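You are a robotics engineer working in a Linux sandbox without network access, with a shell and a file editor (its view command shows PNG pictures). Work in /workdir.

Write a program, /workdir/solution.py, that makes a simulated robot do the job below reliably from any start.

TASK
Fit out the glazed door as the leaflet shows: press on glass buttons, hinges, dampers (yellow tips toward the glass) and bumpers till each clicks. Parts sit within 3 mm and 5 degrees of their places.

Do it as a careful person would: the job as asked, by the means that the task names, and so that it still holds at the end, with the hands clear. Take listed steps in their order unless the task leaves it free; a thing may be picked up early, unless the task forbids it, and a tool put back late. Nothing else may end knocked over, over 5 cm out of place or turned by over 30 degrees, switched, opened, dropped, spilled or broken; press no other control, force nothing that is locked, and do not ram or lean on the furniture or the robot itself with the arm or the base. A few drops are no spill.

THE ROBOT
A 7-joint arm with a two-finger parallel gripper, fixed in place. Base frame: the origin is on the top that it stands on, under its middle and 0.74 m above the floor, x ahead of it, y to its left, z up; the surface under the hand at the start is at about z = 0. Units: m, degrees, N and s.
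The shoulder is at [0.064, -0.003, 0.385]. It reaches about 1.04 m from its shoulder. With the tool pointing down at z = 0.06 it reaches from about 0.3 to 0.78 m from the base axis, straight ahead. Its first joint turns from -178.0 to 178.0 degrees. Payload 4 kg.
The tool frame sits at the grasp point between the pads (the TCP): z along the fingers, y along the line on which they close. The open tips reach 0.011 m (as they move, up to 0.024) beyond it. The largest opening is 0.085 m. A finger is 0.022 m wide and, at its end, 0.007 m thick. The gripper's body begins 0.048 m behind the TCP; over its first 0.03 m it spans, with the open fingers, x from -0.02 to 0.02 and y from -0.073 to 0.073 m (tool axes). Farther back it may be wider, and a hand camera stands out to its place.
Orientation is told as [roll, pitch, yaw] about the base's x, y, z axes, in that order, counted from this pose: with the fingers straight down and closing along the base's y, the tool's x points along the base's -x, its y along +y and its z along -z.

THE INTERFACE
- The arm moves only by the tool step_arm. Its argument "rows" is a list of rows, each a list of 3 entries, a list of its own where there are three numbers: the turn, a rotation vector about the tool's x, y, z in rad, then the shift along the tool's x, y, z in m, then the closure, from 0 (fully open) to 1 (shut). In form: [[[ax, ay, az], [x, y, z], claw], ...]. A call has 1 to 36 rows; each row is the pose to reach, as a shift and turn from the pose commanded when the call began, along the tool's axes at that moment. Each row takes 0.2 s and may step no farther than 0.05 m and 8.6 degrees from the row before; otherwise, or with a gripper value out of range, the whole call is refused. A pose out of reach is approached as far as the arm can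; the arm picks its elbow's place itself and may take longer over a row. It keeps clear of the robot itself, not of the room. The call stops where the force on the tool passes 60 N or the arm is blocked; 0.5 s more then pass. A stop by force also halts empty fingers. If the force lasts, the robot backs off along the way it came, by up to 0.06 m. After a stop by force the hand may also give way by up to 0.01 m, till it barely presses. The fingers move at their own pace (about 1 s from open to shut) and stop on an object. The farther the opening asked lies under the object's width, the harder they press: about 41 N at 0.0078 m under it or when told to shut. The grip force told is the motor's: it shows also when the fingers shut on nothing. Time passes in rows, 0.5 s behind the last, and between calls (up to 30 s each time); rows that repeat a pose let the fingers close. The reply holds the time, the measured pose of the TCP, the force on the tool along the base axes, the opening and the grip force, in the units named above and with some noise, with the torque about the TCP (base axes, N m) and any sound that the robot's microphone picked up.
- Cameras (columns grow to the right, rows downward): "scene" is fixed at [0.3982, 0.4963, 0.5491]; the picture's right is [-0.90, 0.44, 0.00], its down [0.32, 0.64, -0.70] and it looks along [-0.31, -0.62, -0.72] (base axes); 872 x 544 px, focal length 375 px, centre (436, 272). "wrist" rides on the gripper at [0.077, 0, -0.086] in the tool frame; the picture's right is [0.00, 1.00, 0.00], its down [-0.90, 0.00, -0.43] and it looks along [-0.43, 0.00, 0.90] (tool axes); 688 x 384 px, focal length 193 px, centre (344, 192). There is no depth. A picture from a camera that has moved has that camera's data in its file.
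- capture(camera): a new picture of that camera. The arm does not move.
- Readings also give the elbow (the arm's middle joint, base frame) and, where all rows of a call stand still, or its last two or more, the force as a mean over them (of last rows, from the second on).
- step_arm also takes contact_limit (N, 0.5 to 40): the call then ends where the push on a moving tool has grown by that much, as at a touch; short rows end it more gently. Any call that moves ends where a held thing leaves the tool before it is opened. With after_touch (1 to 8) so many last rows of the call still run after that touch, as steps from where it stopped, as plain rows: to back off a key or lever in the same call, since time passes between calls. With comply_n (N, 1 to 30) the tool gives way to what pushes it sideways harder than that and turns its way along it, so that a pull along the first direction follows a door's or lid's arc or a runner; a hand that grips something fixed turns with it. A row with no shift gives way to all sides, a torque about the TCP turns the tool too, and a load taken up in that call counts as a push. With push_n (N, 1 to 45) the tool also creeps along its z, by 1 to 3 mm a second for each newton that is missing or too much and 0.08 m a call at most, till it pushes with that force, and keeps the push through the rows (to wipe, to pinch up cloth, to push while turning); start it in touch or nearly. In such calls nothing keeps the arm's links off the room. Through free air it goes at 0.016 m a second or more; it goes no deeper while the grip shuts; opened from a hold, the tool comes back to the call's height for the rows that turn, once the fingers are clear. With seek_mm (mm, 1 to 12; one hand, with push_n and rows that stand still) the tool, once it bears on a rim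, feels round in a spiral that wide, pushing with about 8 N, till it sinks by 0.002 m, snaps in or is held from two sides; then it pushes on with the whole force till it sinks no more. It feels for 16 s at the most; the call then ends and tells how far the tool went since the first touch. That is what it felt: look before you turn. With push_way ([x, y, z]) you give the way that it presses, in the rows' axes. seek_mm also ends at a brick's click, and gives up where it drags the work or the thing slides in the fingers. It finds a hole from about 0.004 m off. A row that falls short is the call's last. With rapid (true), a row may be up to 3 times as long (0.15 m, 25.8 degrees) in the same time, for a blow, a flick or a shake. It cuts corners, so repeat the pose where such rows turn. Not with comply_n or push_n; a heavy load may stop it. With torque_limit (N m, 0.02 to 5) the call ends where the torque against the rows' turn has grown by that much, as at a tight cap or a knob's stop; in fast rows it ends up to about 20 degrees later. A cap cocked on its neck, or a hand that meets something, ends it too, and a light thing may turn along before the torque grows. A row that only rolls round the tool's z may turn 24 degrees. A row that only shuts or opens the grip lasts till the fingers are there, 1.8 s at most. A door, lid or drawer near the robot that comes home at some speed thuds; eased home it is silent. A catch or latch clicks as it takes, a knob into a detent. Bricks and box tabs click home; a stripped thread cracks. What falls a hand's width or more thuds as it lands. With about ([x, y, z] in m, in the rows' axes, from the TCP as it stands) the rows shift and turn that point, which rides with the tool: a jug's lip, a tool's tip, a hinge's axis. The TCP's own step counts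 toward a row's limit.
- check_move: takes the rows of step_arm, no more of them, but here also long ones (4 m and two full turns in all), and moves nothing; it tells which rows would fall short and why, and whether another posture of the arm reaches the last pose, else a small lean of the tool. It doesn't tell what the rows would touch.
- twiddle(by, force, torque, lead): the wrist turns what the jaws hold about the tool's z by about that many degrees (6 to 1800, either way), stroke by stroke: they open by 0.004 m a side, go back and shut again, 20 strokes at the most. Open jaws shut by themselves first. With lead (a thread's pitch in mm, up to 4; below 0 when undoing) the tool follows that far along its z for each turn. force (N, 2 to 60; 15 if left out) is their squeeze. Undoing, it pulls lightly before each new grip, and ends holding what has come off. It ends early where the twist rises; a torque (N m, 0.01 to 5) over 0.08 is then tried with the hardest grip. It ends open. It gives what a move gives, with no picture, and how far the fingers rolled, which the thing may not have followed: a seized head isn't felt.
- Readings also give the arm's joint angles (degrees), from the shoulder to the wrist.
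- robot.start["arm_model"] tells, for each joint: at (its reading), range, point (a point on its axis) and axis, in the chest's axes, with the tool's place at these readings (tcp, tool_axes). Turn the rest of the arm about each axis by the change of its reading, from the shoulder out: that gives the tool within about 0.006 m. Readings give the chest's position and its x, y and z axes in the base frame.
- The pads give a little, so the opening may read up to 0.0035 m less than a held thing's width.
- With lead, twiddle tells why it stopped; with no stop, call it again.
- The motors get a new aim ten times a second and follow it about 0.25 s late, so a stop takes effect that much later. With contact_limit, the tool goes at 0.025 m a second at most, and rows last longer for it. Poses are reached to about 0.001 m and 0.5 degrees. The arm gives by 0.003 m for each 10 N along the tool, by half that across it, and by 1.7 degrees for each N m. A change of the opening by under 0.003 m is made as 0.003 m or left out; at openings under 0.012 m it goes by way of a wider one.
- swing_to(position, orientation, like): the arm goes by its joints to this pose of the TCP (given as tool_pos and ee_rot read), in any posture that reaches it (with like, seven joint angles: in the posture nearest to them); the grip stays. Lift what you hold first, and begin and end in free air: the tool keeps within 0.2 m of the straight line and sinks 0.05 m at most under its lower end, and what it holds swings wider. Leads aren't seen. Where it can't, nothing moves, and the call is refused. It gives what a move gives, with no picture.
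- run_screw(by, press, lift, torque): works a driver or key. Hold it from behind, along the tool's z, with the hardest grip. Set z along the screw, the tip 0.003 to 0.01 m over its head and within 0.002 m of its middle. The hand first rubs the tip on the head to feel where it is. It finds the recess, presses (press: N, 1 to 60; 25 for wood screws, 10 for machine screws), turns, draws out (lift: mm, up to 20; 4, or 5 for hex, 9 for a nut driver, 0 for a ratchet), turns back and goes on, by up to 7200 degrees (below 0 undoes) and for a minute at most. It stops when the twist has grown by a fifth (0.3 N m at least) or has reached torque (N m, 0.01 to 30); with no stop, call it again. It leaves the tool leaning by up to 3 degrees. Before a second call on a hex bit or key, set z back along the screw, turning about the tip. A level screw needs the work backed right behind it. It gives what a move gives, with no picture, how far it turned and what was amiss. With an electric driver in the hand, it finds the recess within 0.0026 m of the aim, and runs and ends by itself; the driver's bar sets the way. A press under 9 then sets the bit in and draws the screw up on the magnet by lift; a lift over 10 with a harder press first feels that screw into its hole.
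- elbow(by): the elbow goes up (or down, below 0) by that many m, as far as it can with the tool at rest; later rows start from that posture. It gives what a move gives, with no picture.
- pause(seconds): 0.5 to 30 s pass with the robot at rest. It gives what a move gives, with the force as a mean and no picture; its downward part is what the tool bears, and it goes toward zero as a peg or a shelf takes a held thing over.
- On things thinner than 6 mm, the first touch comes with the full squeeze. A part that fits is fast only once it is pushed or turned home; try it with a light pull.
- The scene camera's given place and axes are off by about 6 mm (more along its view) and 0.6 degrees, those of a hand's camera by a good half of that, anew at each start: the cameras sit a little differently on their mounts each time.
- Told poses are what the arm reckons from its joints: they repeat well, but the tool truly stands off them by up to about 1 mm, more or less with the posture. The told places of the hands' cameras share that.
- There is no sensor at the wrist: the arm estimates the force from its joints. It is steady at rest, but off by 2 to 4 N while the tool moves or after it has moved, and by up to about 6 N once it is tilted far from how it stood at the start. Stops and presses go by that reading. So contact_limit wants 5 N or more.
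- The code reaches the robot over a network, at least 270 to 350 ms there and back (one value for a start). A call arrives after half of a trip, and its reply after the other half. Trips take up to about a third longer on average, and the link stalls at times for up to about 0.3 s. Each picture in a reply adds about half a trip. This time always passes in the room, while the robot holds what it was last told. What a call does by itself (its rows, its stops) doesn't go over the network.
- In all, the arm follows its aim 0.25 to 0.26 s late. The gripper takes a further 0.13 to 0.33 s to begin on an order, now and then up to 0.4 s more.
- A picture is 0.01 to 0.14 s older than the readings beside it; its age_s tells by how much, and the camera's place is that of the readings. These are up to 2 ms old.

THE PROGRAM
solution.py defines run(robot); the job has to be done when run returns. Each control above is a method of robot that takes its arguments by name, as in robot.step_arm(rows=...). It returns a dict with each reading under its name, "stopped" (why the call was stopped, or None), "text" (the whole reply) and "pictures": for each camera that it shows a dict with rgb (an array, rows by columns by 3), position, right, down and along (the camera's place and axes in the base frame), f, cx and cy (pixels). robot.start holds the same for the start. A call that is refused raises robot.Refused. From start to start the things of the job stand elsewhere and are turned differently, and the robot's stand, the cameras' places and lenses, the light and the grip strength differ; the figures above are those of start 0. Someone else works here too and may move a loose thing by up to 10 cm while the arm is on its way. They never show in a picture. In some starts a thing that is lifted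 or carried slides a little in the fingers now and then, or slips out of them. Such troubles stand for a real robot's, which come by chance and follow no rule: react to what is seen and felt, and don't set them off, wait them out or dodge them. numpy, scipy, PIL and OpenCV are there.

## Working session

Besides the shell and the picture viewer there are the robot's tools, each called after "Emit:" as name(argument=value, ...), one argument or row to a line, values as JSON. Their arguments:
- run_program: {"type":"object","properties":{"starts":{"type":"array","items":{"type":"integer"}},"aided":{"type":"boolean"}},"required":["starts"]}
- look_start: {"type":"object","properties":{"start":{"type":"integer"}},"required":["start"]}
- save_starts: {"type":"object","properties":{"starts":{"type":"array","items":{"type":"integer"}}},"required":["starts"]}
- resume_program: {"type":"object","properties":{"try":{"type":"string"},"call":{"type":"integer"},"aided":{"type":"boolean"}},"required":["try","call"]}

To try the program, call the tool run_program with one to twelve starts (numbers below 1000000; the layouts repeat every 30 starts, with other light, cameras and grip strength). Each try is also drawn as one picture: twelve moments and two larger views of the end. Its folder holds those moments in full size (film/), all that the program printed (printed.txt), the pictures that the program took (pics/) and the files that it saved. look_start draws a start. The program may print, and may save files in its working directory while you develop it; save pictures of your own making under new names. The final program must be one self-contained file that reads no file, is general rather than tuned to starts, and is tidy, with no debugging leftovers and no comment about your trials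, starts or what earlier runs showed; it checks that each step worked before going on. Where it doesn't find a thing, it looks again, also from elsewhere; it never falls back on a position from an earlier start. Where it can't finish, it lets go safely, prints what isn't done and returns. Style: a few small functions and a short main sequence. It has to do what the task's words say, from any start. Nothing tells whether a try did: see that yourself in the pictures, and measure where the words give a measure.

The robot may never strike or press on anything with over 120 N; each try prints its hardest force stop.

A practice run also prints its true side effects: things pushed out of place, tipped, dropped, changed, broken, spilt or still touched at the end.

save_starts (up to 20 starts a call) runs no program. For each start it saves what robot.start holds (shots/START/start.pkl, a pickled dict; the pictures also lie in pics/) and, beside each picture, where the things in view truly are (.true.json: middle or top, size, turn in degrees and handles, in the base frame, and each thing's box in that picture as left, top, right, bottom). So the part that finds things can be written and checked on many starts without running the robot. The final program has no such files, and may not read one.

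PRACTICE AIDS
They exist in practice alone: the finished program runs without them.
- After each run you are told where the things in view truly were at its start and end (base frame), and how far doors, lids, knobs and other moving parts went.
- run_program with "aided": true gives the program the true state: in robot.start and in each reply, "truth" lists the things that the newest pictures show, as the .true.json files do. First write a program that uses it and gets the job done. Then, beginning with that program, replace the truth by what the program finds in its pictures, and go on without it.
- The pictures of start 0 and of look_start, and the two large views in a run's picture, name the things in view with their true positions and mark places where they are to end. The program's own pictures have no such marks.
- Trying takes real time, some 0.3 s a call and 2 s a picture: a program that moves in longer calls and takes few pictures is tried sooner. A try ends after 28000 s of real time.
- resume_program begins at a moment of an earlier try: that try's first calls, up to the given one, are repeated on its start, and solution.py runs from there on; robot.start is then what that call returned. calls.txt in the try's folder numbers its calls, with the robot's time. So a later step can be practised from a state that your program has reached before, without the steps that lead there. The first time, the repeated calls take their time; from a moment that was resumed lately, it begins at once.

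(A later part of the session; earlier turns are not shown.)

Emit:
run_program(
  starts=[22,23,24,25,26,27,29],
  aided=true,
)

```text
start 22: the program ran to its end; ended at 1173 s after 619 calls; force stops 0; side effects: none; picture: runs/049_start22/film.png
truly, at the start (base frame, m): glass button middle [0.44, -0.41, 0.01], turned 8.0 degrees; glass button middle [0.452, -0.53, 0.01], turned -176.0 degrees; glass button middle [0.098, -0.366, 0.01], turned 95.0 degrees; glass button middle [0.074, -0.484, 0.01], turned 45.0 degrees; cup hinge middle [0.356, 0.356, 0.011], turned 95.0 degrees; cup hinge middle [0.244, 0.196, 0.023], turned -90.0 degrees; clip-on damper middle [0.35, 0.226, 0.018], turned -119.0 degrees; clip-on damper middle [0.427, 0.178, 0.01], turned 3.0 degrees; door bumper middle [0.435, -0.477, 0.007], turned 134.0 degrees; door bumper middle [0.156, -0.509, 0.007], turned 170.0 degrees; glazed door middle [0.36, -0.1, 0.025], turned -90.0 degrees; hinge board middle [0.285, 0.235, 0.012], turned -90.0 degrees; leaflet middle [0.645, -0.184, 0.133], turned -94.0 degrees
truly, at the end (base frame, m): glass button middle [0.316, -0.24, 0.034], turned -3.0 degrees; glass button middle [0.405, 0.041, 0.034], turned -56.0 degrees; glass button middle [0.406, -0.239, 0.034], turned 158.0 degrees; glass button middle [0.315, 0.04, 0.034], turned 179.0 degrees; cup hinge middle [0.211, 0.015, 0.037], turned -90.0 degrees; cup hinge middle [0.213, -0.215, 0.037], turned -89.0 degrees; clip-on damper middle [0.198, 0.015, 0.054], turned -90.0 degrees; clip-on damper middle [0.199, -0.215, 0.054], turned -90.0 degrees; door bumper middle [0.48, 0.071, 0.034], turned 86.0 degrees; door bumper middle [0.482, -0.269, 0.034], turned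 -39.0 degrees; glazed door middle [0.361, -0.099, 0.025], turned -90.0 degrees; leaflet middle [0.645, -0.184, 0.133], turned -94.0 degrees; peg block middle [0.285, -0.425, 0.009], turned -90.0 degrees; hinge board middle [0.285, 0.235, 0.012], turned -90.0 degrees
fitted 10 clicks 10 pops 0 real 593

start 23: the program ran to its end; ended at 1535 s after 766 calls; force stops 0; side effects: none; picture: runs/049_start23/film.png
truly, at the start (base frame, m): glass button middle [0.471, -0.08, 0.01], turned 27.0 degrees; glass button middle [0.639, -0.197, 0.01], turned 152.0 degrees; glass button middle [0.402, -0.289, 0.01], turned 108.0 degrees; glass button middle [0.399, -0.223, 0.01], turned -52.0 degrees; cup hinge middle [0.018, 0.303, 0.023], turned -44.0 degrees; cup hinge middle [0.161, 0.311, 0.019], turned 134.0 degrees; clip-on damper middle [0.149, 0.407, 0.014], turned -37.0 degrees; clip-on damper middle [-0.067, 0.401, 0.01], turned -153.0 degrees; door bumper middle [0.293, -0.168, 0.007], turned -65.0 degrees; door bumper middle [0.625, -0.055, 0.007], turned -104.0 degrees; leaflet middle [0.533, 0.387, 0.133], turned -47.0 degrees; glazed door middle [0.361, 0.148, 0.025], turned -45.0 degrees; hinge board middle [0.075, 0.305, 0.012], turned -44.0 degrees
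truly, at the end (base frame, m): glass button middle [0.428, 0.017, 0.034], turned 40.0 degrees; glass button middle [0.293, 0.278, 0.034], turned -71.0 degrees; glass button middle [0.23, 0.214, 0.034], turned -107.0 degrees; glass button middle [0.492, 0.081, 0.034], turned 9.0 degrees; cup hinge middle [0.174, 0.123, 0.037], turned -45.0 degrees; cup hinge middle [0.337, -0.039, 0.037], turned -45.0 degrees; clip-on damper middle [0.164, 0.113, 0.054], turned -45.0 degrees; clip-on damper middle [0.328, -0.049, 0.054], turned -45.0 degrees; door bumper middle [0.566, 0.113, 0.034], turned -106.0 degrees; door bumper middle [0.325, 0.352, 0.034], turned 43.0 degrees; glazed door middle [0.361, 0.148, 0.025], turned -45.0 degrees; leaflet middle [0.533, 0.387, 0.133], turned -47.0 degrees; hinge board middle [0.075, 0.305, 0.012], turned -44.0 degrees; peg block middle [0.537, -0.134, 0.009], turned -45.0 degrees
fitted 10 clicks 10 pops 0 real 777

start 24: the program ran to its end; ended at 1305 s after 654 calls; force stops 0; side effects: none; picture: runs/049_start24/film.png
truly, at the start (base frame, m): glass button middle [0.108, -0.476, 0.01], turned 117.0 degrees; glass button middle [0.361, -0.484, 0.01], turned 134.0 degrees; glass button middle [0.462, -0.529, 0.01], turned 121.0 degrees; glass button middle [0.225, -0.484, 0.01], turned -150.0 degrees; cup hinge middle [0.329, 0.269, 0.011], turned -153.0 degrees; cup hinge middle [0.318, 0.013, 0.013], turned 129.0 degrees; clip-on damper middle [0.374, 0.162, 0.018], turned -159.0 degrees; clip-on damper middle [0.466, 0.044, 0.01], turned 77.0 degrees; door bumper middle [0.317, -0.478, 0.007], turned -65.0 degrees; door bumper middle [0.449, -0.58, 0.007], turned -116.0 degrees; leaflet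 middle [0.648, -0.186, 0.133], turned -87.0 degrees; hinge board middle [0.285, 0.085, 0.012], turned -90.0 degrees; wood glue bottle middle [0.665, 0.37, 0.093], turned -100.0 degrees; glazed door middle [0.36, -0.25, 0.025], turned -90.0 degrees
truly, at the end (base frame, m): glass button middle [0.313, -0.11, 0.034], turned -86.0 degrees; glass button middle [0.315, -0.39, 0.034], turned 120.0 degrees; glass button middle [0.405, -0.39, 0.034], turned 107.0 degrees; glass button middle [0.403, -0.11, 0.034], turned 153.0 degrees; cup hinge middle [0.211, -0.366, 0.037], turned -89.0 degrees; cup hinge middle [0.21, -0.136, 0.037], turned -90.0 degrees; clip-on damper middle [0.197, -0.366, 0.054], turned -89.0 degrees; clip-on damper middle [0.196, -0.136, 0.054], turned -90.0 degrees; door bumper middle [0.478, -0.079, 0.034], turned 148.0 degrees; door bumper middle [0.48, -0.419, 0.034], turned -80.0 degrees; glazed door middle [0.359, -0.25, 0.025], turned -90.0 degrees; leaflet middle [0.648, -0.186, 0.133], turned -87.0 degrees; peg block middle [0.285, -0.575, 0.009], turned -90.0 degrees; hinge board middle [0.285, 0.087, 0.012], turned -90.0 degrees
fitted 10 clicks 10 pops 0 real 709

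start 25: the program ran to its end; ended at 1530 s after 755 calls; force stops 0; side effects: none; picture: runs/049_start25/film.png
truly, at the start (base frame, m): glass button middle [0.365, -0.347, 0.01], turned -7.0 degrees; glass button middle [0.355, -0.554, 0.01], turned -84.0 degrees; glass button middle [0.066, -0.286, 0.01], turned 5.0 degrees; glass button middle [0.157, -0.514, 0.01], turned -71.0 degrees; cup hinge middle [0.385, 0.387, 0.011], turned 43.0 degrees; cup hinge middle [0.248, 0.177, 0.023], turned -90.0 degrees; clip-on damper middle [0.113, 0.337, 0.01], turned 103.0 degrees; clip-on damper middle [0.512, 0.148, 0.01], turned 139.0 degrees; door bumper middle [0.437, -0.366, 0.007], turned -156.0 degrees; door bumper middle [0.06, -0.336, 0.007], turned 22.0 degrees; leaflet middle [0.664, -0.125, 0.133], turned -90.0 degrees; glazed door middle [0.36, -0.1, 0.025], turned -90.0 degrees
truly, at the end (base frame, m): glass button middle [0.316, 0.04, 0.034], turned 68.0 degrees; glass button middle [0.316, -0.24, 0.034], turned -144.0 degrees; glass button middle [0.406, -0.24, 0.034], turned 63.0 degrees; glass button middle [0.406, 0.04, 0.034], turned -76.0 degrees; cup hinge middle [0.212, 0.015, 0.037], turned -90.0 degrees; cup hinge middle [0.212, -0.215, 0.037], turned -90.0 degrees; clip-on damper middle [0.198, -0.215, 0.054], turned -90.0 degrees; clip-on damper middle [0.199, 0.015, 0.054], turned -90.0 degrees; door bumper middle [0.481, -0.27, 0.034], turned -106.0 degrees; door bumper middle [0.481, 0.07, 0.034], turned 33.0 degrees; glazed door middle [0.361, -0.1, 0.025], turned -90.0 degrees; leaflet middle [0.664, -0.125, 0.133], turned -90.0 degrees; hinge board middle [0.289, 0.216, 0.012], turned -90.0 degrees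; peg block middle [0.285, -0.425, 0.009], turned -90.0 degrees
Trying again with a damper: the damper is no longer where it was.
fitted 10 clicks 10 pops 0 real 809

start 26: the program ran to its end; ended at 1537 s after 760 calls; force stops 0; side effects: none; picture: runs/049_start26/film.png
truly, at the start (base frame, m): glass button middle [0.38, -0.139, 0.01], turned 168.0 degrees; glass button middle [0.063, -0.173, 0.01], turned -22.0 degrees; glass button middle [0.357, -0.348, 0.01], turned 143.0 degrees; glass button middle [0.491, -0.162, 0.01], turned 47.0 degrees; cup hinge middle [0.173, 0.548, 0.011], turned 96.0 degrees; cup hinge middle [0.252, 0.371, 0.023], turned -88.0 degrees; clip-on damper middle [0.351, 0.501, 0.014], turned -44.0 degrees; clip-on damper middle [0.377, 0.561, 0.01], turned 101.0 degrees; door bumper middle [0.269, -0.145, 0.007], turned 63.0 degrees; door bumper middle [0.376, -0.267, 0.006], turned 21.0 degrees; hinge board middle [0.292, 0.411, 0.012], turned -88.0 degrees; glazed door middle [0.36, 0.1, 0.025], turned -90.0 degrees
truly, at the end (base frame, m): glass button middle [0.315, 0.241, 0.034], turned -164.0 degrees; glass button middle [0.405, 0.24, 0.034], turned 103.0 degrees; glass button middle [0.404, -0.04, 0.034], turned -144.0 degrees; glass button middle [0.314, -0.039, 0.034], turned 17.0 degrees; cup hinge middle [0.211, 0.216, 0.037], turned -90.0 degrees; cup hinge middle [0.211, -0.014, 0.037], turned -90.0 degrees; clip-on damper middle [0.197, 0.216, 0.054], turned -90.0 degrees; clip-on damper middle [0.197, -0.014, 0.054], turned -90.0 degrees; door bumper middle [0.479, -0.07, 0.034], turned 103.0 degrees; door bumper middle [0.48, 0.27, 0.034], turned 176.0 degrees; glazed door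 middle [0.36, 0.1, 0.025], turned -90.0 degrees; leaflet middle [0.659, 0.08, 0.133], turned -87.0 degrees; peg block middle [0.285, -0.225, 0.009], turned -90.0 degrees; hinge board middle [0.292, 0.411, 0.012], turned -88.0 degrees
fitted 10 clicks 10 pops 0 real 834

start 27: the program ran to its end; ended at 1820 s after 932 calls; force stops 0; side effects: none; picture: runs/049_start27/film.png
truly, at the start (base frame, m): glass button middle [0.061, -0.422, 0.01], turned 146.0 degrees; glass button middle [0.466, -0.508, 0.01], turned 128.0 degrees; glass button middle [0.146, -0.468, 0.01], turned -45.0 degrees; glass button middle [0.361, -0.338, 0.01], turned -162.0 degrees; cup hinge middle [0.231, 0.313, 0.019], turned -91.0 degrees; cup hinge middle [0.224, 0.202, 0.023], turned -77.0 degrees; clip-on damper middle [0.363, 0.292, 0.014], turned 163.0 degrees; clip-on damper middle [0.332, 0.203, 0.018], turned -16.0 degrees; door bumper middle [0.45, -0.357, 0.007], turned -150.0 degrees; leaflet middle [0.67, -0.139, 0.133], turned -90.0 degrees; glazed door middle [0.36, -0.1, 0.025], turned -90.0 degrees
truly, at the end (base frame, m): glass button middle [0.315, 0.04, 0.034], turned -109.0 degrees; glass button middle [0.405, -0.24, 0.034], turned 174.0 degrees; glass button middle [0.315, -0.24, 0.034], turned 51.0 degrees; glass button middle [0.405, 0.04, 0.034], turned -56.0 degrees; cup hinge middle [0.211, 0.015, 0.037], turned -90.0 degrees; cup hinge middle [0.211, -0.215, 0.037], turned -90.0 degrees; clip-on damper middle [0.198, 0.015, 0.054], turned -90.0 degrees; clip-on damper middle [0.197, -0.215, 0.054], turned -90.0 degrees; door bumper middle [0.48, -0.27, 0.034], turned -113.0 degrees; door bumper middle [0.48, 0.07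, 0.034], turned -56.0 degrees; glazed door middle [0.36, -0.1, 0.025], turned -90.0 degrees; leaflet middle [0.67, -0.139, 0.133], turned -90.0 degrees; peg block middle [0.285, -0.426, 0.009], turned -90.0 degrees; hinge board middle [0.255, 0.25, 0.012], turned -77.0 degrees
Trying again with a glass button: the glass button is no longer where it was.
Trying again with a bumper: no bumper was found.
fitted 10 clicks 10 pops 0 real 928

start 29: the program ran to its end; ended at 1393 s after 710 calls; force stops 0; side effects: none; picture: runs/049_start29/film.png
truly, at the start (base frame, m): glass button middle [0.317, -0.673, 0.01], turned -168.0 degrees; glass button middle [0.452, -0.553, 0.01], turned 52.0 degrees; glass button middle [0.134, -0.631, 0.01], turned 9.0 degrees; glass button middle [0.155, -0.479, 0.01], turned 25.0 degrees; cup hinge middle [0.528, 0.055, 0.011], turned 56.0 degrees; cup hinge middle [0.31, 0.009, 0.017], turned -49.0 degrees; clip-on damper middle [0.334, 0.228, 0.01], turned -122.0 degrees; clip-on damper middle [0.436, 0.172, 0.01], turned 165.0 degrees; door bumper middle [0.288, -0.745, 0.007], turned -20.0 degrees; door bumper middle [0.421, -0.473, 0.006], turned -49.0 degrees; peg block middle [0.285, -0.575, 0.009], turned -90.0 degrees
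truly, at the end (base frame, m): glass button middle [0.404, -0.39, 0.034], turned -136.0 degrees; glass button middle [0.314, -0.39, 0.034], turned 22.0 degrees; glass button middle [0.405, -0.11, 0.034], turned 140.0 degrees; glass button middle [0.315, -0.11, 0.034], turned 87.0 degrees; cup hinge middle [0.211, -0.364, 0.037], turned -91.0 degrees; cup hinge middle [0.211, -0.134, 0.037], turned -90.0 degrees; clip-on damper middle [0.198, -0.134, 0.054], turned -90.0 degrees; clip-on damper middle [0.197, -0.364, 0.054], turned -90.0 degrees; door bumper middle [0.479, -0.42, 0.034], turned 147.0 degrees; door bumper middle [0.481, -0.08, 0.034], turned -99.0 degrees; glazed door middle [0.36, -0.25, 0.025], turned -90.0 degrees; leaflet middle [0.637, -0.334, 0.133], turned -90.0 degrees; peg block middle [0.285, -0.575, 0.009], turned -90.0 degrees; hinge board middle [0.283, 0.076, 0.012], turned -90.0 degrees
fitted 10 clicks 10 pops 0 real 857
```

```bash
cd /workdir; ls; ls runs | tail -20; wc -l src/*.py; cat build.sh b.sh
```

```text
__pycache__
alllay.py
b.sh
ba.py
build.sh
cal1.npy
cal17.npy
cand
cands.py
collect.py
collect2.py
crop.py
debug.py
dev.py
e1.py
ed.py
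evalfit.py
evalsv.py
evalsv2.py
exp.py
fits.pkl
held.pkl
held.py
lf.py
lib0.py
m.py
m2.py
mont.py
o1.txt
o2.txt
pics
plantest.py
probe.py
prof.pkl
prof.py
resttest.py
rs.py
runs
sc.py
sc2.py
sc3.py
seattest.py
seq.py
shapeopt.py
shots
show.py
solution.py
src
src_v1
src_v2
src_v3
src_v4
start0
sumlog.sh
t.py
t2.py
tight.py
v
vis0.py
045_start11
045_start12
045_start13
045_start14
045_start15
046_start16
046_start17
046_start18
046_start19
046_start20
046_start21
047_start17
048_start21
049_start22
049_start23
049_start24
049_start25
049_start26
049_start27
049_start29
  111 src/a_geom.py
  240 src/b_arm.py
  176 src/c_view.py
  366 src/d_parts.py
  179 src/e_look.py
  473 src/f_job.py
 1545 total
cd /workdir; cat src/*.py $1 > solution.py; python -m pyflakes solution.py 2>/dev/null | head; python -c "import ast;ast.parse(open('/workdir/solution.py').read())"
# usage: sh b.sh "<skip list>" maxsurveys "<drop dict>"
printf '\n_SKIP=%s\n_MAXSV=%s\n_DROP=%s\n' "${1:-[]}" "${2:-4}" "${3:-dict()}" | cat debug.py - > /tmp/dbg.py; sh build.sh /tmp/dbg.py; python -m py_compile solution.py
```

```bash
cd /workdir; cat src/a_geom.py src/b_arm.py
```

```text
"""Fits out a glazed door: glass buttons, cup hinges, dampers and bumpers, in the leaflet's order.

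Lengths are in metres, poses are 4 x 4 matrices, and the hand's pose is that of its fingertips.
"""
from collections import namedtuple
from copy import copy
from functools import partial
from itertools import product

import cv2
import numpy as np
from scipy import ndimage
from scipy.optimize import least_squares
from scipy.spatial import ConvexHull
from scipy.spatial.transform import Rotation

MM = 0.001
UP = np.array([0.0, 0.0, 1.0])


class Trouble(Exception):
    """A step that did not work out."""


class Dropped(Trouble):
    """A part that has left the fingers."""


# ---------------------------------------------------------------- geometry

def shift(*xyz):
    xyz = np.stack(np.broadcast_arrays(*xyz), -1) if len(xyz) == 3 else np.asarray(xyz[0], float)
    pose = np.tile(np.eye(4), xyz.shape[:-1] + (1, 1))
    pose[..., :3, 3] = xyz
    return pose


def spin(vector):
    vector = np.asarray(vector, float)
    pose = shift(np.zeros_like(vector))
    pose[..., :3, :3] = Rotation.from_rotvec(vector.reshape(-1, 3)).as_matrix().reshape(vector.shape + (3,))
    return pose


def turn(axis, degrees):
    return spin(np.radians(degrees)[..., None] * np.eye(3)["xyz".index(axis)])


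def nudge(step):
    """The pose of a shift and a rotation vector, six numbers in all."""
    return shift(step[..., :3]) @ spin(step[..., 3:])


def inverse(pose):
    return np.linalg.inv(pose)


def origin(pose):
    return pose[..., :3, 3]


def rotation(pose):
    return shift(-origin(pose)) @ pose


def carry(pose, points):
    return points @ np.swapaxes(pose[..., :3, :3], -1, -2) + pose[..., None, :3, 3]


def unit(vector):
    return vector / np.maximum(np.linalg.norm(vector, axis=-1, keepdims=True), 1e-12)


def distance(a, b):
    return np.linalg.norm(np.subtract(a, b), axis=-1)


def angle(a, b):
    return np.degrees(np.arccos(np.clip((unit(a) * unit(b)).sum(-1), -1, 1)))


def bearing(points):
    return np.degrees(np.arctan2(points[..., 1], points[..., 0]))


def grid(*axes):
    return [a.ravel() for a in np.meshgrid(*axes, indexing="ij")]


def combine(first, second):
    return (first.reshape(-1, 1, 4, 4) @ second.reshape(1, -1, 4, 4)).reshape(-1, 4, 4)


def box(x, y, z, frame=np.eye(4)):
    """A solid block from its spans in millimetres, as its middle's pose and its half sizes."""
    spans = np.array([x, y, z]) * MM
    return frame @ shift(spans.mean(1)), np.abs(spans[:, 1] - spans[:, 0]) / 2


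def clearance(centres, radii, boxes):
    """The least gap between each set of balls and the boxes; below zero where they overlap."""
    least = np.full(centres.shape[:-2], np.inf)
    for pose, half in boxes:
        out = np.abs((centres - origin(pose)) @ pose[:3, :3]) - half
        gap = np.linalg.norm(np.maximum(out, 0), axis=-1) + np.minimum(out.max(-1), 0) - radii
        least = np.minimum(least, gap.min(-1, initial=np.inf))
    return least


def grown(boxes, margin):
    return [(pose, half + margin) for pose, half in boxes]

# ---------------------------------------------------------------- the arm

TCP_TO_TIP = 0.025
WRIST_TO_TIP = 0.3345
OPEN = 0.085
PLAY = 0.011
CAMERA = shift(0.077, 0, -0.111)
NOTHING = np.zeros((0, 3))
DOWN = np.diag([-1.0, 1.0, -1.0, 1.0])
PLATE = box((-102, 120.5), (-131, 217), (69, 103))
FOOT = [box((-85, 85), (-36, 36), (0, 70), shift(0.06, 0, 0) @ turn("z", a)) for a in (0, 45, 90, 135)]
POST = [box((-28, 28), (-12, 12), (100, 880), shift(-0.056, 0.17, 0) @ turn("z", a)) for a in (0, 45, 90, 135)]
COLUMN = box((10, 110), (-50, 50), (100, 430))
HEAD = box((-85, 38), (105, 235), (785, 890))
STAND = [PLATE, HEAD] + FOOT + POST
Way = namedtuple("Way", "cost poses joints")


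def screened(eye, points):
    """Whether the robot's base plate hides each of the points from the eye."""
    (place, half), = grown([PLATE], 0.002)
    low, high = ((origin(place) + side * half - eye) / (points - eye + 1e-9) for side in (-1, 1))
    near, far = np.minimum(low, high).max(-1), np.maximum(low, high).min(-1)
    return (near < far) & (near < 1) & (far > 0)


def hand_balls(opening):
    """Balls that wrap the fingers, the gripper's body and its fittings, with a margin on all but the pads."""
    half = opening / 2 / MM
    back = max(0.0, opening / MM - 30) ** 2 / 230
    profile = [(10, 1, z) for z in (1, 13, 25, 38)] + [(10, 6.5, z) for z in range(1, 38, 6)] + [(7, 12.5, z) for z in range(7, 38, 6)]
    balls = [(edge * x, side * (half + y), -z - back, 1) for side in (-1, 1) for edge in (-1, 0, 1) for x, y, z in profile]
    balls += [(x, side * y, z, r) for side in (-1, 1) for x in (-8, 8) for y, z, r in
              ((half + 13, -46 - back, 13), (half + 22, -64, 15), (0.25 * half + 48, -86, 15), (22, -92, 16), (45, -108, 15))]
    balls += [(0, 0, z, 44) for z in (-145, -175, -205, -235, -265)] + [(0, 0, -300, 56), (0, 0, -335, 60)]
    balls += [(81, 0, -130, 27), (55, 0, -140, 18)] + [(62, y, -181, 25) for y in (-30, 0, 30)]
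    balls += [(-45, y, z, 18) for y in (-12, 12) for z in (-122, -143)]
    balls = np.array(balls) * MM
    return balls[:, :3], balls[:, 3]


class Arm:
    """Kinematics, clearance checks and the robot's moves."""

    def __init__(self, robot):
        self.robot, self.closure, self.load, self.clicks, self.pops = robot, 0.0, NOTHING, 0, 0
        model, chest = robot.start["arm_model"], np.array(robot.start["chest position"])
        self.axes, self.pivots = unit(np.array(model["axis"])), np.array(model["point"]) + chest
        self.tool = shift(np.array(model["tcp"]) + chest)
        self.tool[:3, :3] = Rotation.from_matrix(np.array(model["tool_axes"]).T).as_matrix()
        links = self.links(-np.array(model["at"]))
        self.tool = links[6] @ self.tool @ shift(0, 0, TCP_TO_TIP)
        self.pivots = carry(links, self.pivots[:, None])[:, 0]
        self.axes = (links[:, :3, :3] @ self.axes[..., None])[..., 0]
        self.wrist, self.limits = origin(self.tool @ shift(0, 0, -WRIST_TO_TIP)), np.array(model["range"], float)
        self.limits[0, 1] = bearing(origin(POST[0][0]) - self.pivots[1])
        self.note(robot.start)

    def note(self, reply):
        self.reply, self.joints = reply, np.array(reply["joint angles"])
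        turned = spin(Rotation.from_euler("xyz", reply["ee_rot"], degrees=True).as_rotvec())
        self.pose = shift(reply["tool_pos"]) @ turned @ DOWN @ shift(0, 0, TCP_TO_TIP)
        self.width = reply["grip_width"]
        self.clicks += str(reply.get("heard")).count("snap")
        self.pops += str(reply.get("heard")).count("pop")
        if len(self.load) and self.width < 0.005:
            self.load = NOTHING
            raise Dropped("the part has left the fingers")

    def links(self, joints):
        pose, poses = np.eye(4), []
        for k in range(joints.shape[-1]):
            step = spin(np.radians(joints[..., k, None]) * self.axes[k])
            step[..., :3, 3] = self.pivots[k] - step[..., :3, :3] @ self.pivots[k]
            pose = pose @ step
            poses.append(pose)
        return np.stack(poses, -3)

    def hands(self, joints):
        return self.links(joints)[..., 6, :, :] @ self.tool

    def reach(self, joints, point, target):
        """Bends the shoulder and the elbow till the point, which rides on the forearm, is at the target."""
        joints, moving = joints.copy(), [0, 1, 3]
        for _ in range(9):
            links = self.links(joints[..., :4])[..., moving, :, :]
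            place = carry(links[..., 2, :, :], point[..., None, :])
            axes = (links[..., :3, :3] @ self.axes[moving, :, None])[..., 0]
            rates, miss = np.cross(axes, place - carry(links, self.pivots[moving, None])[..., 0, :]), target - place[..., 0, :]
            step = np.linalg.solve(rates @ np.swapaxes(rates, -1, -2) + 1e-4 * np.eye(3), rates @ miss[..., None])
            joints[..., moving] += np.clip(np.degrees(step[..., 0]), -25, 25)
        return joints, np.linalg.norm(miss, axis=-1)

    def solve(self, poses, swivel, flipped):
        """Joint angles for each pose with the given elbow swivel and wrist side, and their room to the limits."""
        wrist = origin(poses @ shift(0, 0, -WRIST_TO_TIP))
        joints = np.zeros(wrist.shape[:-1] + (4,)) + (0, 35, 0, 100)
        joints[..., 2] = swivel
        joints[..., 0] = bearing(wrist - self.pivots[1]) + 0.6 * joints[..., 2]
        joints, miss = self.reach(joints, self.wrist, wrist)
        rest = (inverse(self.links(joints)[..., 3, :, :]) @ poses @ inverse(self.tool))[..., :3, :3]
        side = np.where(flipped, -1, 1) * np.ones(rest.shape[:-2])
        sense = np.sign(self.axes[[4, 5, 6], [2, 1, 2]])
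        side = side * sense[1]
        hand = np.stack([np.arctan2(side * rest[..., 1, 2], side * rest[..., 0, 2]),
                         side * np.arccos(np.clip(rest[..., 2, 2], -1, 1)),
                         np.arctan2(side * rest[..., 2, 1], -side * rest[..., 2, 0])], -1)
        joints = np.concatenate([joints, np.degrees(hand) * sense], -1)
        room = np.minimum(joints - self.limits[:, 0], self.limits[:, 1] - joints) - (8, 4, 8, 2, 15, 6, 12)
        return joints, np.where(miss < 2 * MM, room.min(-1), -90)

    def arm_gap(self, joints, boxes):
        points = np.array([self.pivots[1], self.pivots[3], self.wrist])
        points = carry(self.links(joints[..., :4])[..., [0, 2, 3], :, :], points[:, None])[..., 0, :]
        along = np.linspace(0.2, 1, 7)[:, None]
        centres = [points[..., k:k + 1, :] * (1 - along) + points[..., k + 1:k + 2, :] * along for k in (0, 1)]
        return clearance(np.concatenate(centres, -2), 0.065, boxes + STAND)

    def hand_gap(self, poses, opening, boxes):
        centres, radii = hand_balls(opening)
        return clearance(carry(poses, centres), radii, boxes + STAND + [COLUMN])

    def postures(self, paths, boxes):
        """For each path of hand poses: the best joint angles to begin it with, and their cost (inf if none do)."""
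        swivel, flipped = grid([-60, -30, 0, 30, 60], [False, True])
        poses = np.repeat(paths[:, None], len(swivel), 1)
        joints, room = self.solve(poses, swivel[:, None], flipped[:, None])
        jumps = np.abs(np.diff(joints, axis=2)).max((2, 3), initial=0)
        first = joints[:, :, 0]
        cost = (np.abs(swivel) / 60 + np.abs(first[..., 4]) / 90 + np.abs(first - self.joints).max(-1) / 200
                + np.clip(1 - np.abs(joints[..., 5]).min(-1) / 20, 0, 1) + np.clip(1 - room.min(-1) / 8, 0, 1))
        good = (room.min(-1) > 0) & (jumps < 70)
        good[good] = self.arm_gap(joints[good], boxes).min(-1) > 0
        cost[~good] = np.inf
        best = cost.argmin(1)
        return first[np.arange(len(paths)), best], cost.min(1)

    def choose(self, paths, costs, opening, boxes):
        """The cheapest of the paths that the hand and the arm can follow, as a Way."""
        order, best = np.argsort(costs)[:np.isfinite(costs).sum()], Way(np.inf, None, None)
        for chunk in np.array_split(order, max(1, len(order) // 100)):
            if not len(chunk) or costs[chunk[0]] >= best.cost:
                break
            chunk = chunk[self.hand_gap(paths[chunk], opening, boxes).min(-1) > 0]
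            if len(chunk):
                joints, effort = self.postures(paths[chunk], boxes)
                k = np.argmin(costs[chunk] + effort)
                best = min(best, Way(costs[chunk[k]] + effort[k], paths[chunk[k]], joints[k]), key=lambda way: way.cost)
        return best

    def detours(self, goal):
        """Rows of joint angles that lead to the goal: straight first, then with the fingertips on arcs ever higher up."""
        ends = np.array([self.joints, goal])
        tips, span = origin(self.hands(ends)), np.abs(goal - self.joints).max()
        yield np.linspace(*ends, 2 + int(span / 70))
        parts = np.linspace(0.05, 0.95, 2 + int(max(span / 50, distance(*tips) / 0.25)))[:, None]
        joints = ends[0] + parts * (ends[1] - ends[0])
        points = origin(inverse(self.links(joints)[:, 3]) @ self.hands(joints))
        polar = np.c_[bearing(tips), distance(tips[:, :2], 0), tips[:, 2]]
        heading, radius, level = (polar[0] + parts * (polar[1] - polar[0])).T
        for height, pull in product((0.08, 0.11, 0.14, 0.18, 0.24, 0.32, 0.42), (0, 1)):
            out = radius + pull * (0.46 - radius) * np.sin(np.pi * parts[:, 0]) ** 0.5
            targets = origin(turn("z", heading) @ shift(out, 0, np.maximum(level, height)))
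            yield np.vstack([ends[0], np.clip(self.reach(joints, points, targets)[0], *(self.limits + (3, -3)).T), goal])

    def route(self, goal, boxes):
        """Joint angles to pass on the way to the goal, keeping clear of the boxes; a load is carried low."""
        margin, found = 0.02 if len(self.load) else 0.04, []
        for corners in self.detours(goal):
            steps = np.concatenate([np.linspace(a, b, 3 + int(np.abs(b - a).max() / 3)) for a, b in zip(corners, corners[1:])])
            poses = self.hands(steps)
            tips = origin(poses)
            gap = np.min([self.hand_gap(poses, self.width, boxes), 3 * self.arm_gap(steps, boxes),
                          clearance(carry(poses, self.load), 0, boxes + STAND)], 0)
            wanted = np.minimum(gap[0] + 0.3 * distance(tips, tips[0]), gap[-1] + 0.3 * distance(tips, tips[-1]))
            lack = max(0, (np.minimum(margin, wanted - 0.004) - gap).max())
            rise = max(0, tips[:, 2].max() - tips[[0, -1], 2].max() - 0.02) if len(self.load) else 0
            if gap.min() > min(gap[0], 0) - 0.004:
                found.append((10 * lack + rise, corners))
            if found and found[-1][0] == 0:
                break
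        if not found:
            raise Trouble("no clear route")
        return min(found, key=lambda entry: entry[0])[1][1:]

    def swing(self, joints, pose=None, splits=3):
        """Swings to these joint angles; a swing that is refused is made in two halves."""
        pose = self.hands(joints) if pose is None else pose
        tcp = pose @ shift(0, 0, -TCP_TO_TIP)
        angles = Rotation.from_matrix((tcp @ DOWN)[:3, :3]).as_euler("xyz", degrees=True)
        try:
            self.note(self.robot.swing_to(position=origin(tcp).tolist(), orientation=angles.tolist(), like=joints.tolist()))
        except self.robot.Refused as refusal:
            if not splits:
                raise Trouble(f"a swing was refused: {refusal}") from None
            self.swing((self.joints + joints) / 2, None, splits - 1)
            self.swing(joints, pose, splits - 1)
        if splits and "left the tool" in str(self.reply["stopped"]):
            self.swing(joints, pose, splits - 1)
        if distance(origin(self.pose), origin(pose)) > 0.01:
            raise Trouble("a swing fell short")

    def travel(self, way, boxes):
        """Swings to the first pose of the way."""
        if way.poses is None:
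            raise Trouble("no clear way for the arm")
        for joints in self.route(way.joints, boxes)[:-1]:
            self.swing(joints)
        self.swing(way.joints, way.poses[0])

    def move(self, pose, pace=0.03, rest=1, **options):
        """Moves the fingertips along a straight line; tells whether they got there."""
        to_tcp = shift(0, 0, -TCP_TO_TIP)
        step = inverse(self.pose) @ pose
        twist = Rotation.from_matrix(step[:3, :3]).as_rotvec()
        count = int(min(30, 1 + max(np.linalg.norm(origin(step)) / pace, np.degrees(np.linalg.norm(twist)) / 6)))
        rows = []
        for part in [*np.linspace(0, 1, count + 1)[1:], *[1.0] * rest]:
            tcp = inverse(to_tcp) @ nudge(np.r_[origin(step), twist] * part) @ to_tcp
            rows.append([(twist * part).tolist(), origin(tcp).tolist(), self.closure])
        self.note(self.robot.step_arm(rows=rows, **options))
        return not self.reply["stopped"] and distance(origin(self.pose), origin(pose)) < 0.003

    def settle(self, pose):
        for _ in range(3):
            if distance(origin(self.pose), origin(pose)) > 0.3 * MM:
                self.move(pose)

    def stay(self, rows=1, **options):
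        self.note(self.robot.step_arm(rows=[[[0, 0, 0], [0, 0, 0], self.closure]] * rows, **options))

    def grip(self, opening, **options):
        self.closure = float(np.clip(1 - opening / OPEN, 0, 1))
        self.stay(**options)

    def downward(self, force):
        """The options for pushing straight down with that force."""
        return {"push_n": force, "push_way": (-self.pose[2, :3]).tolist()}
```

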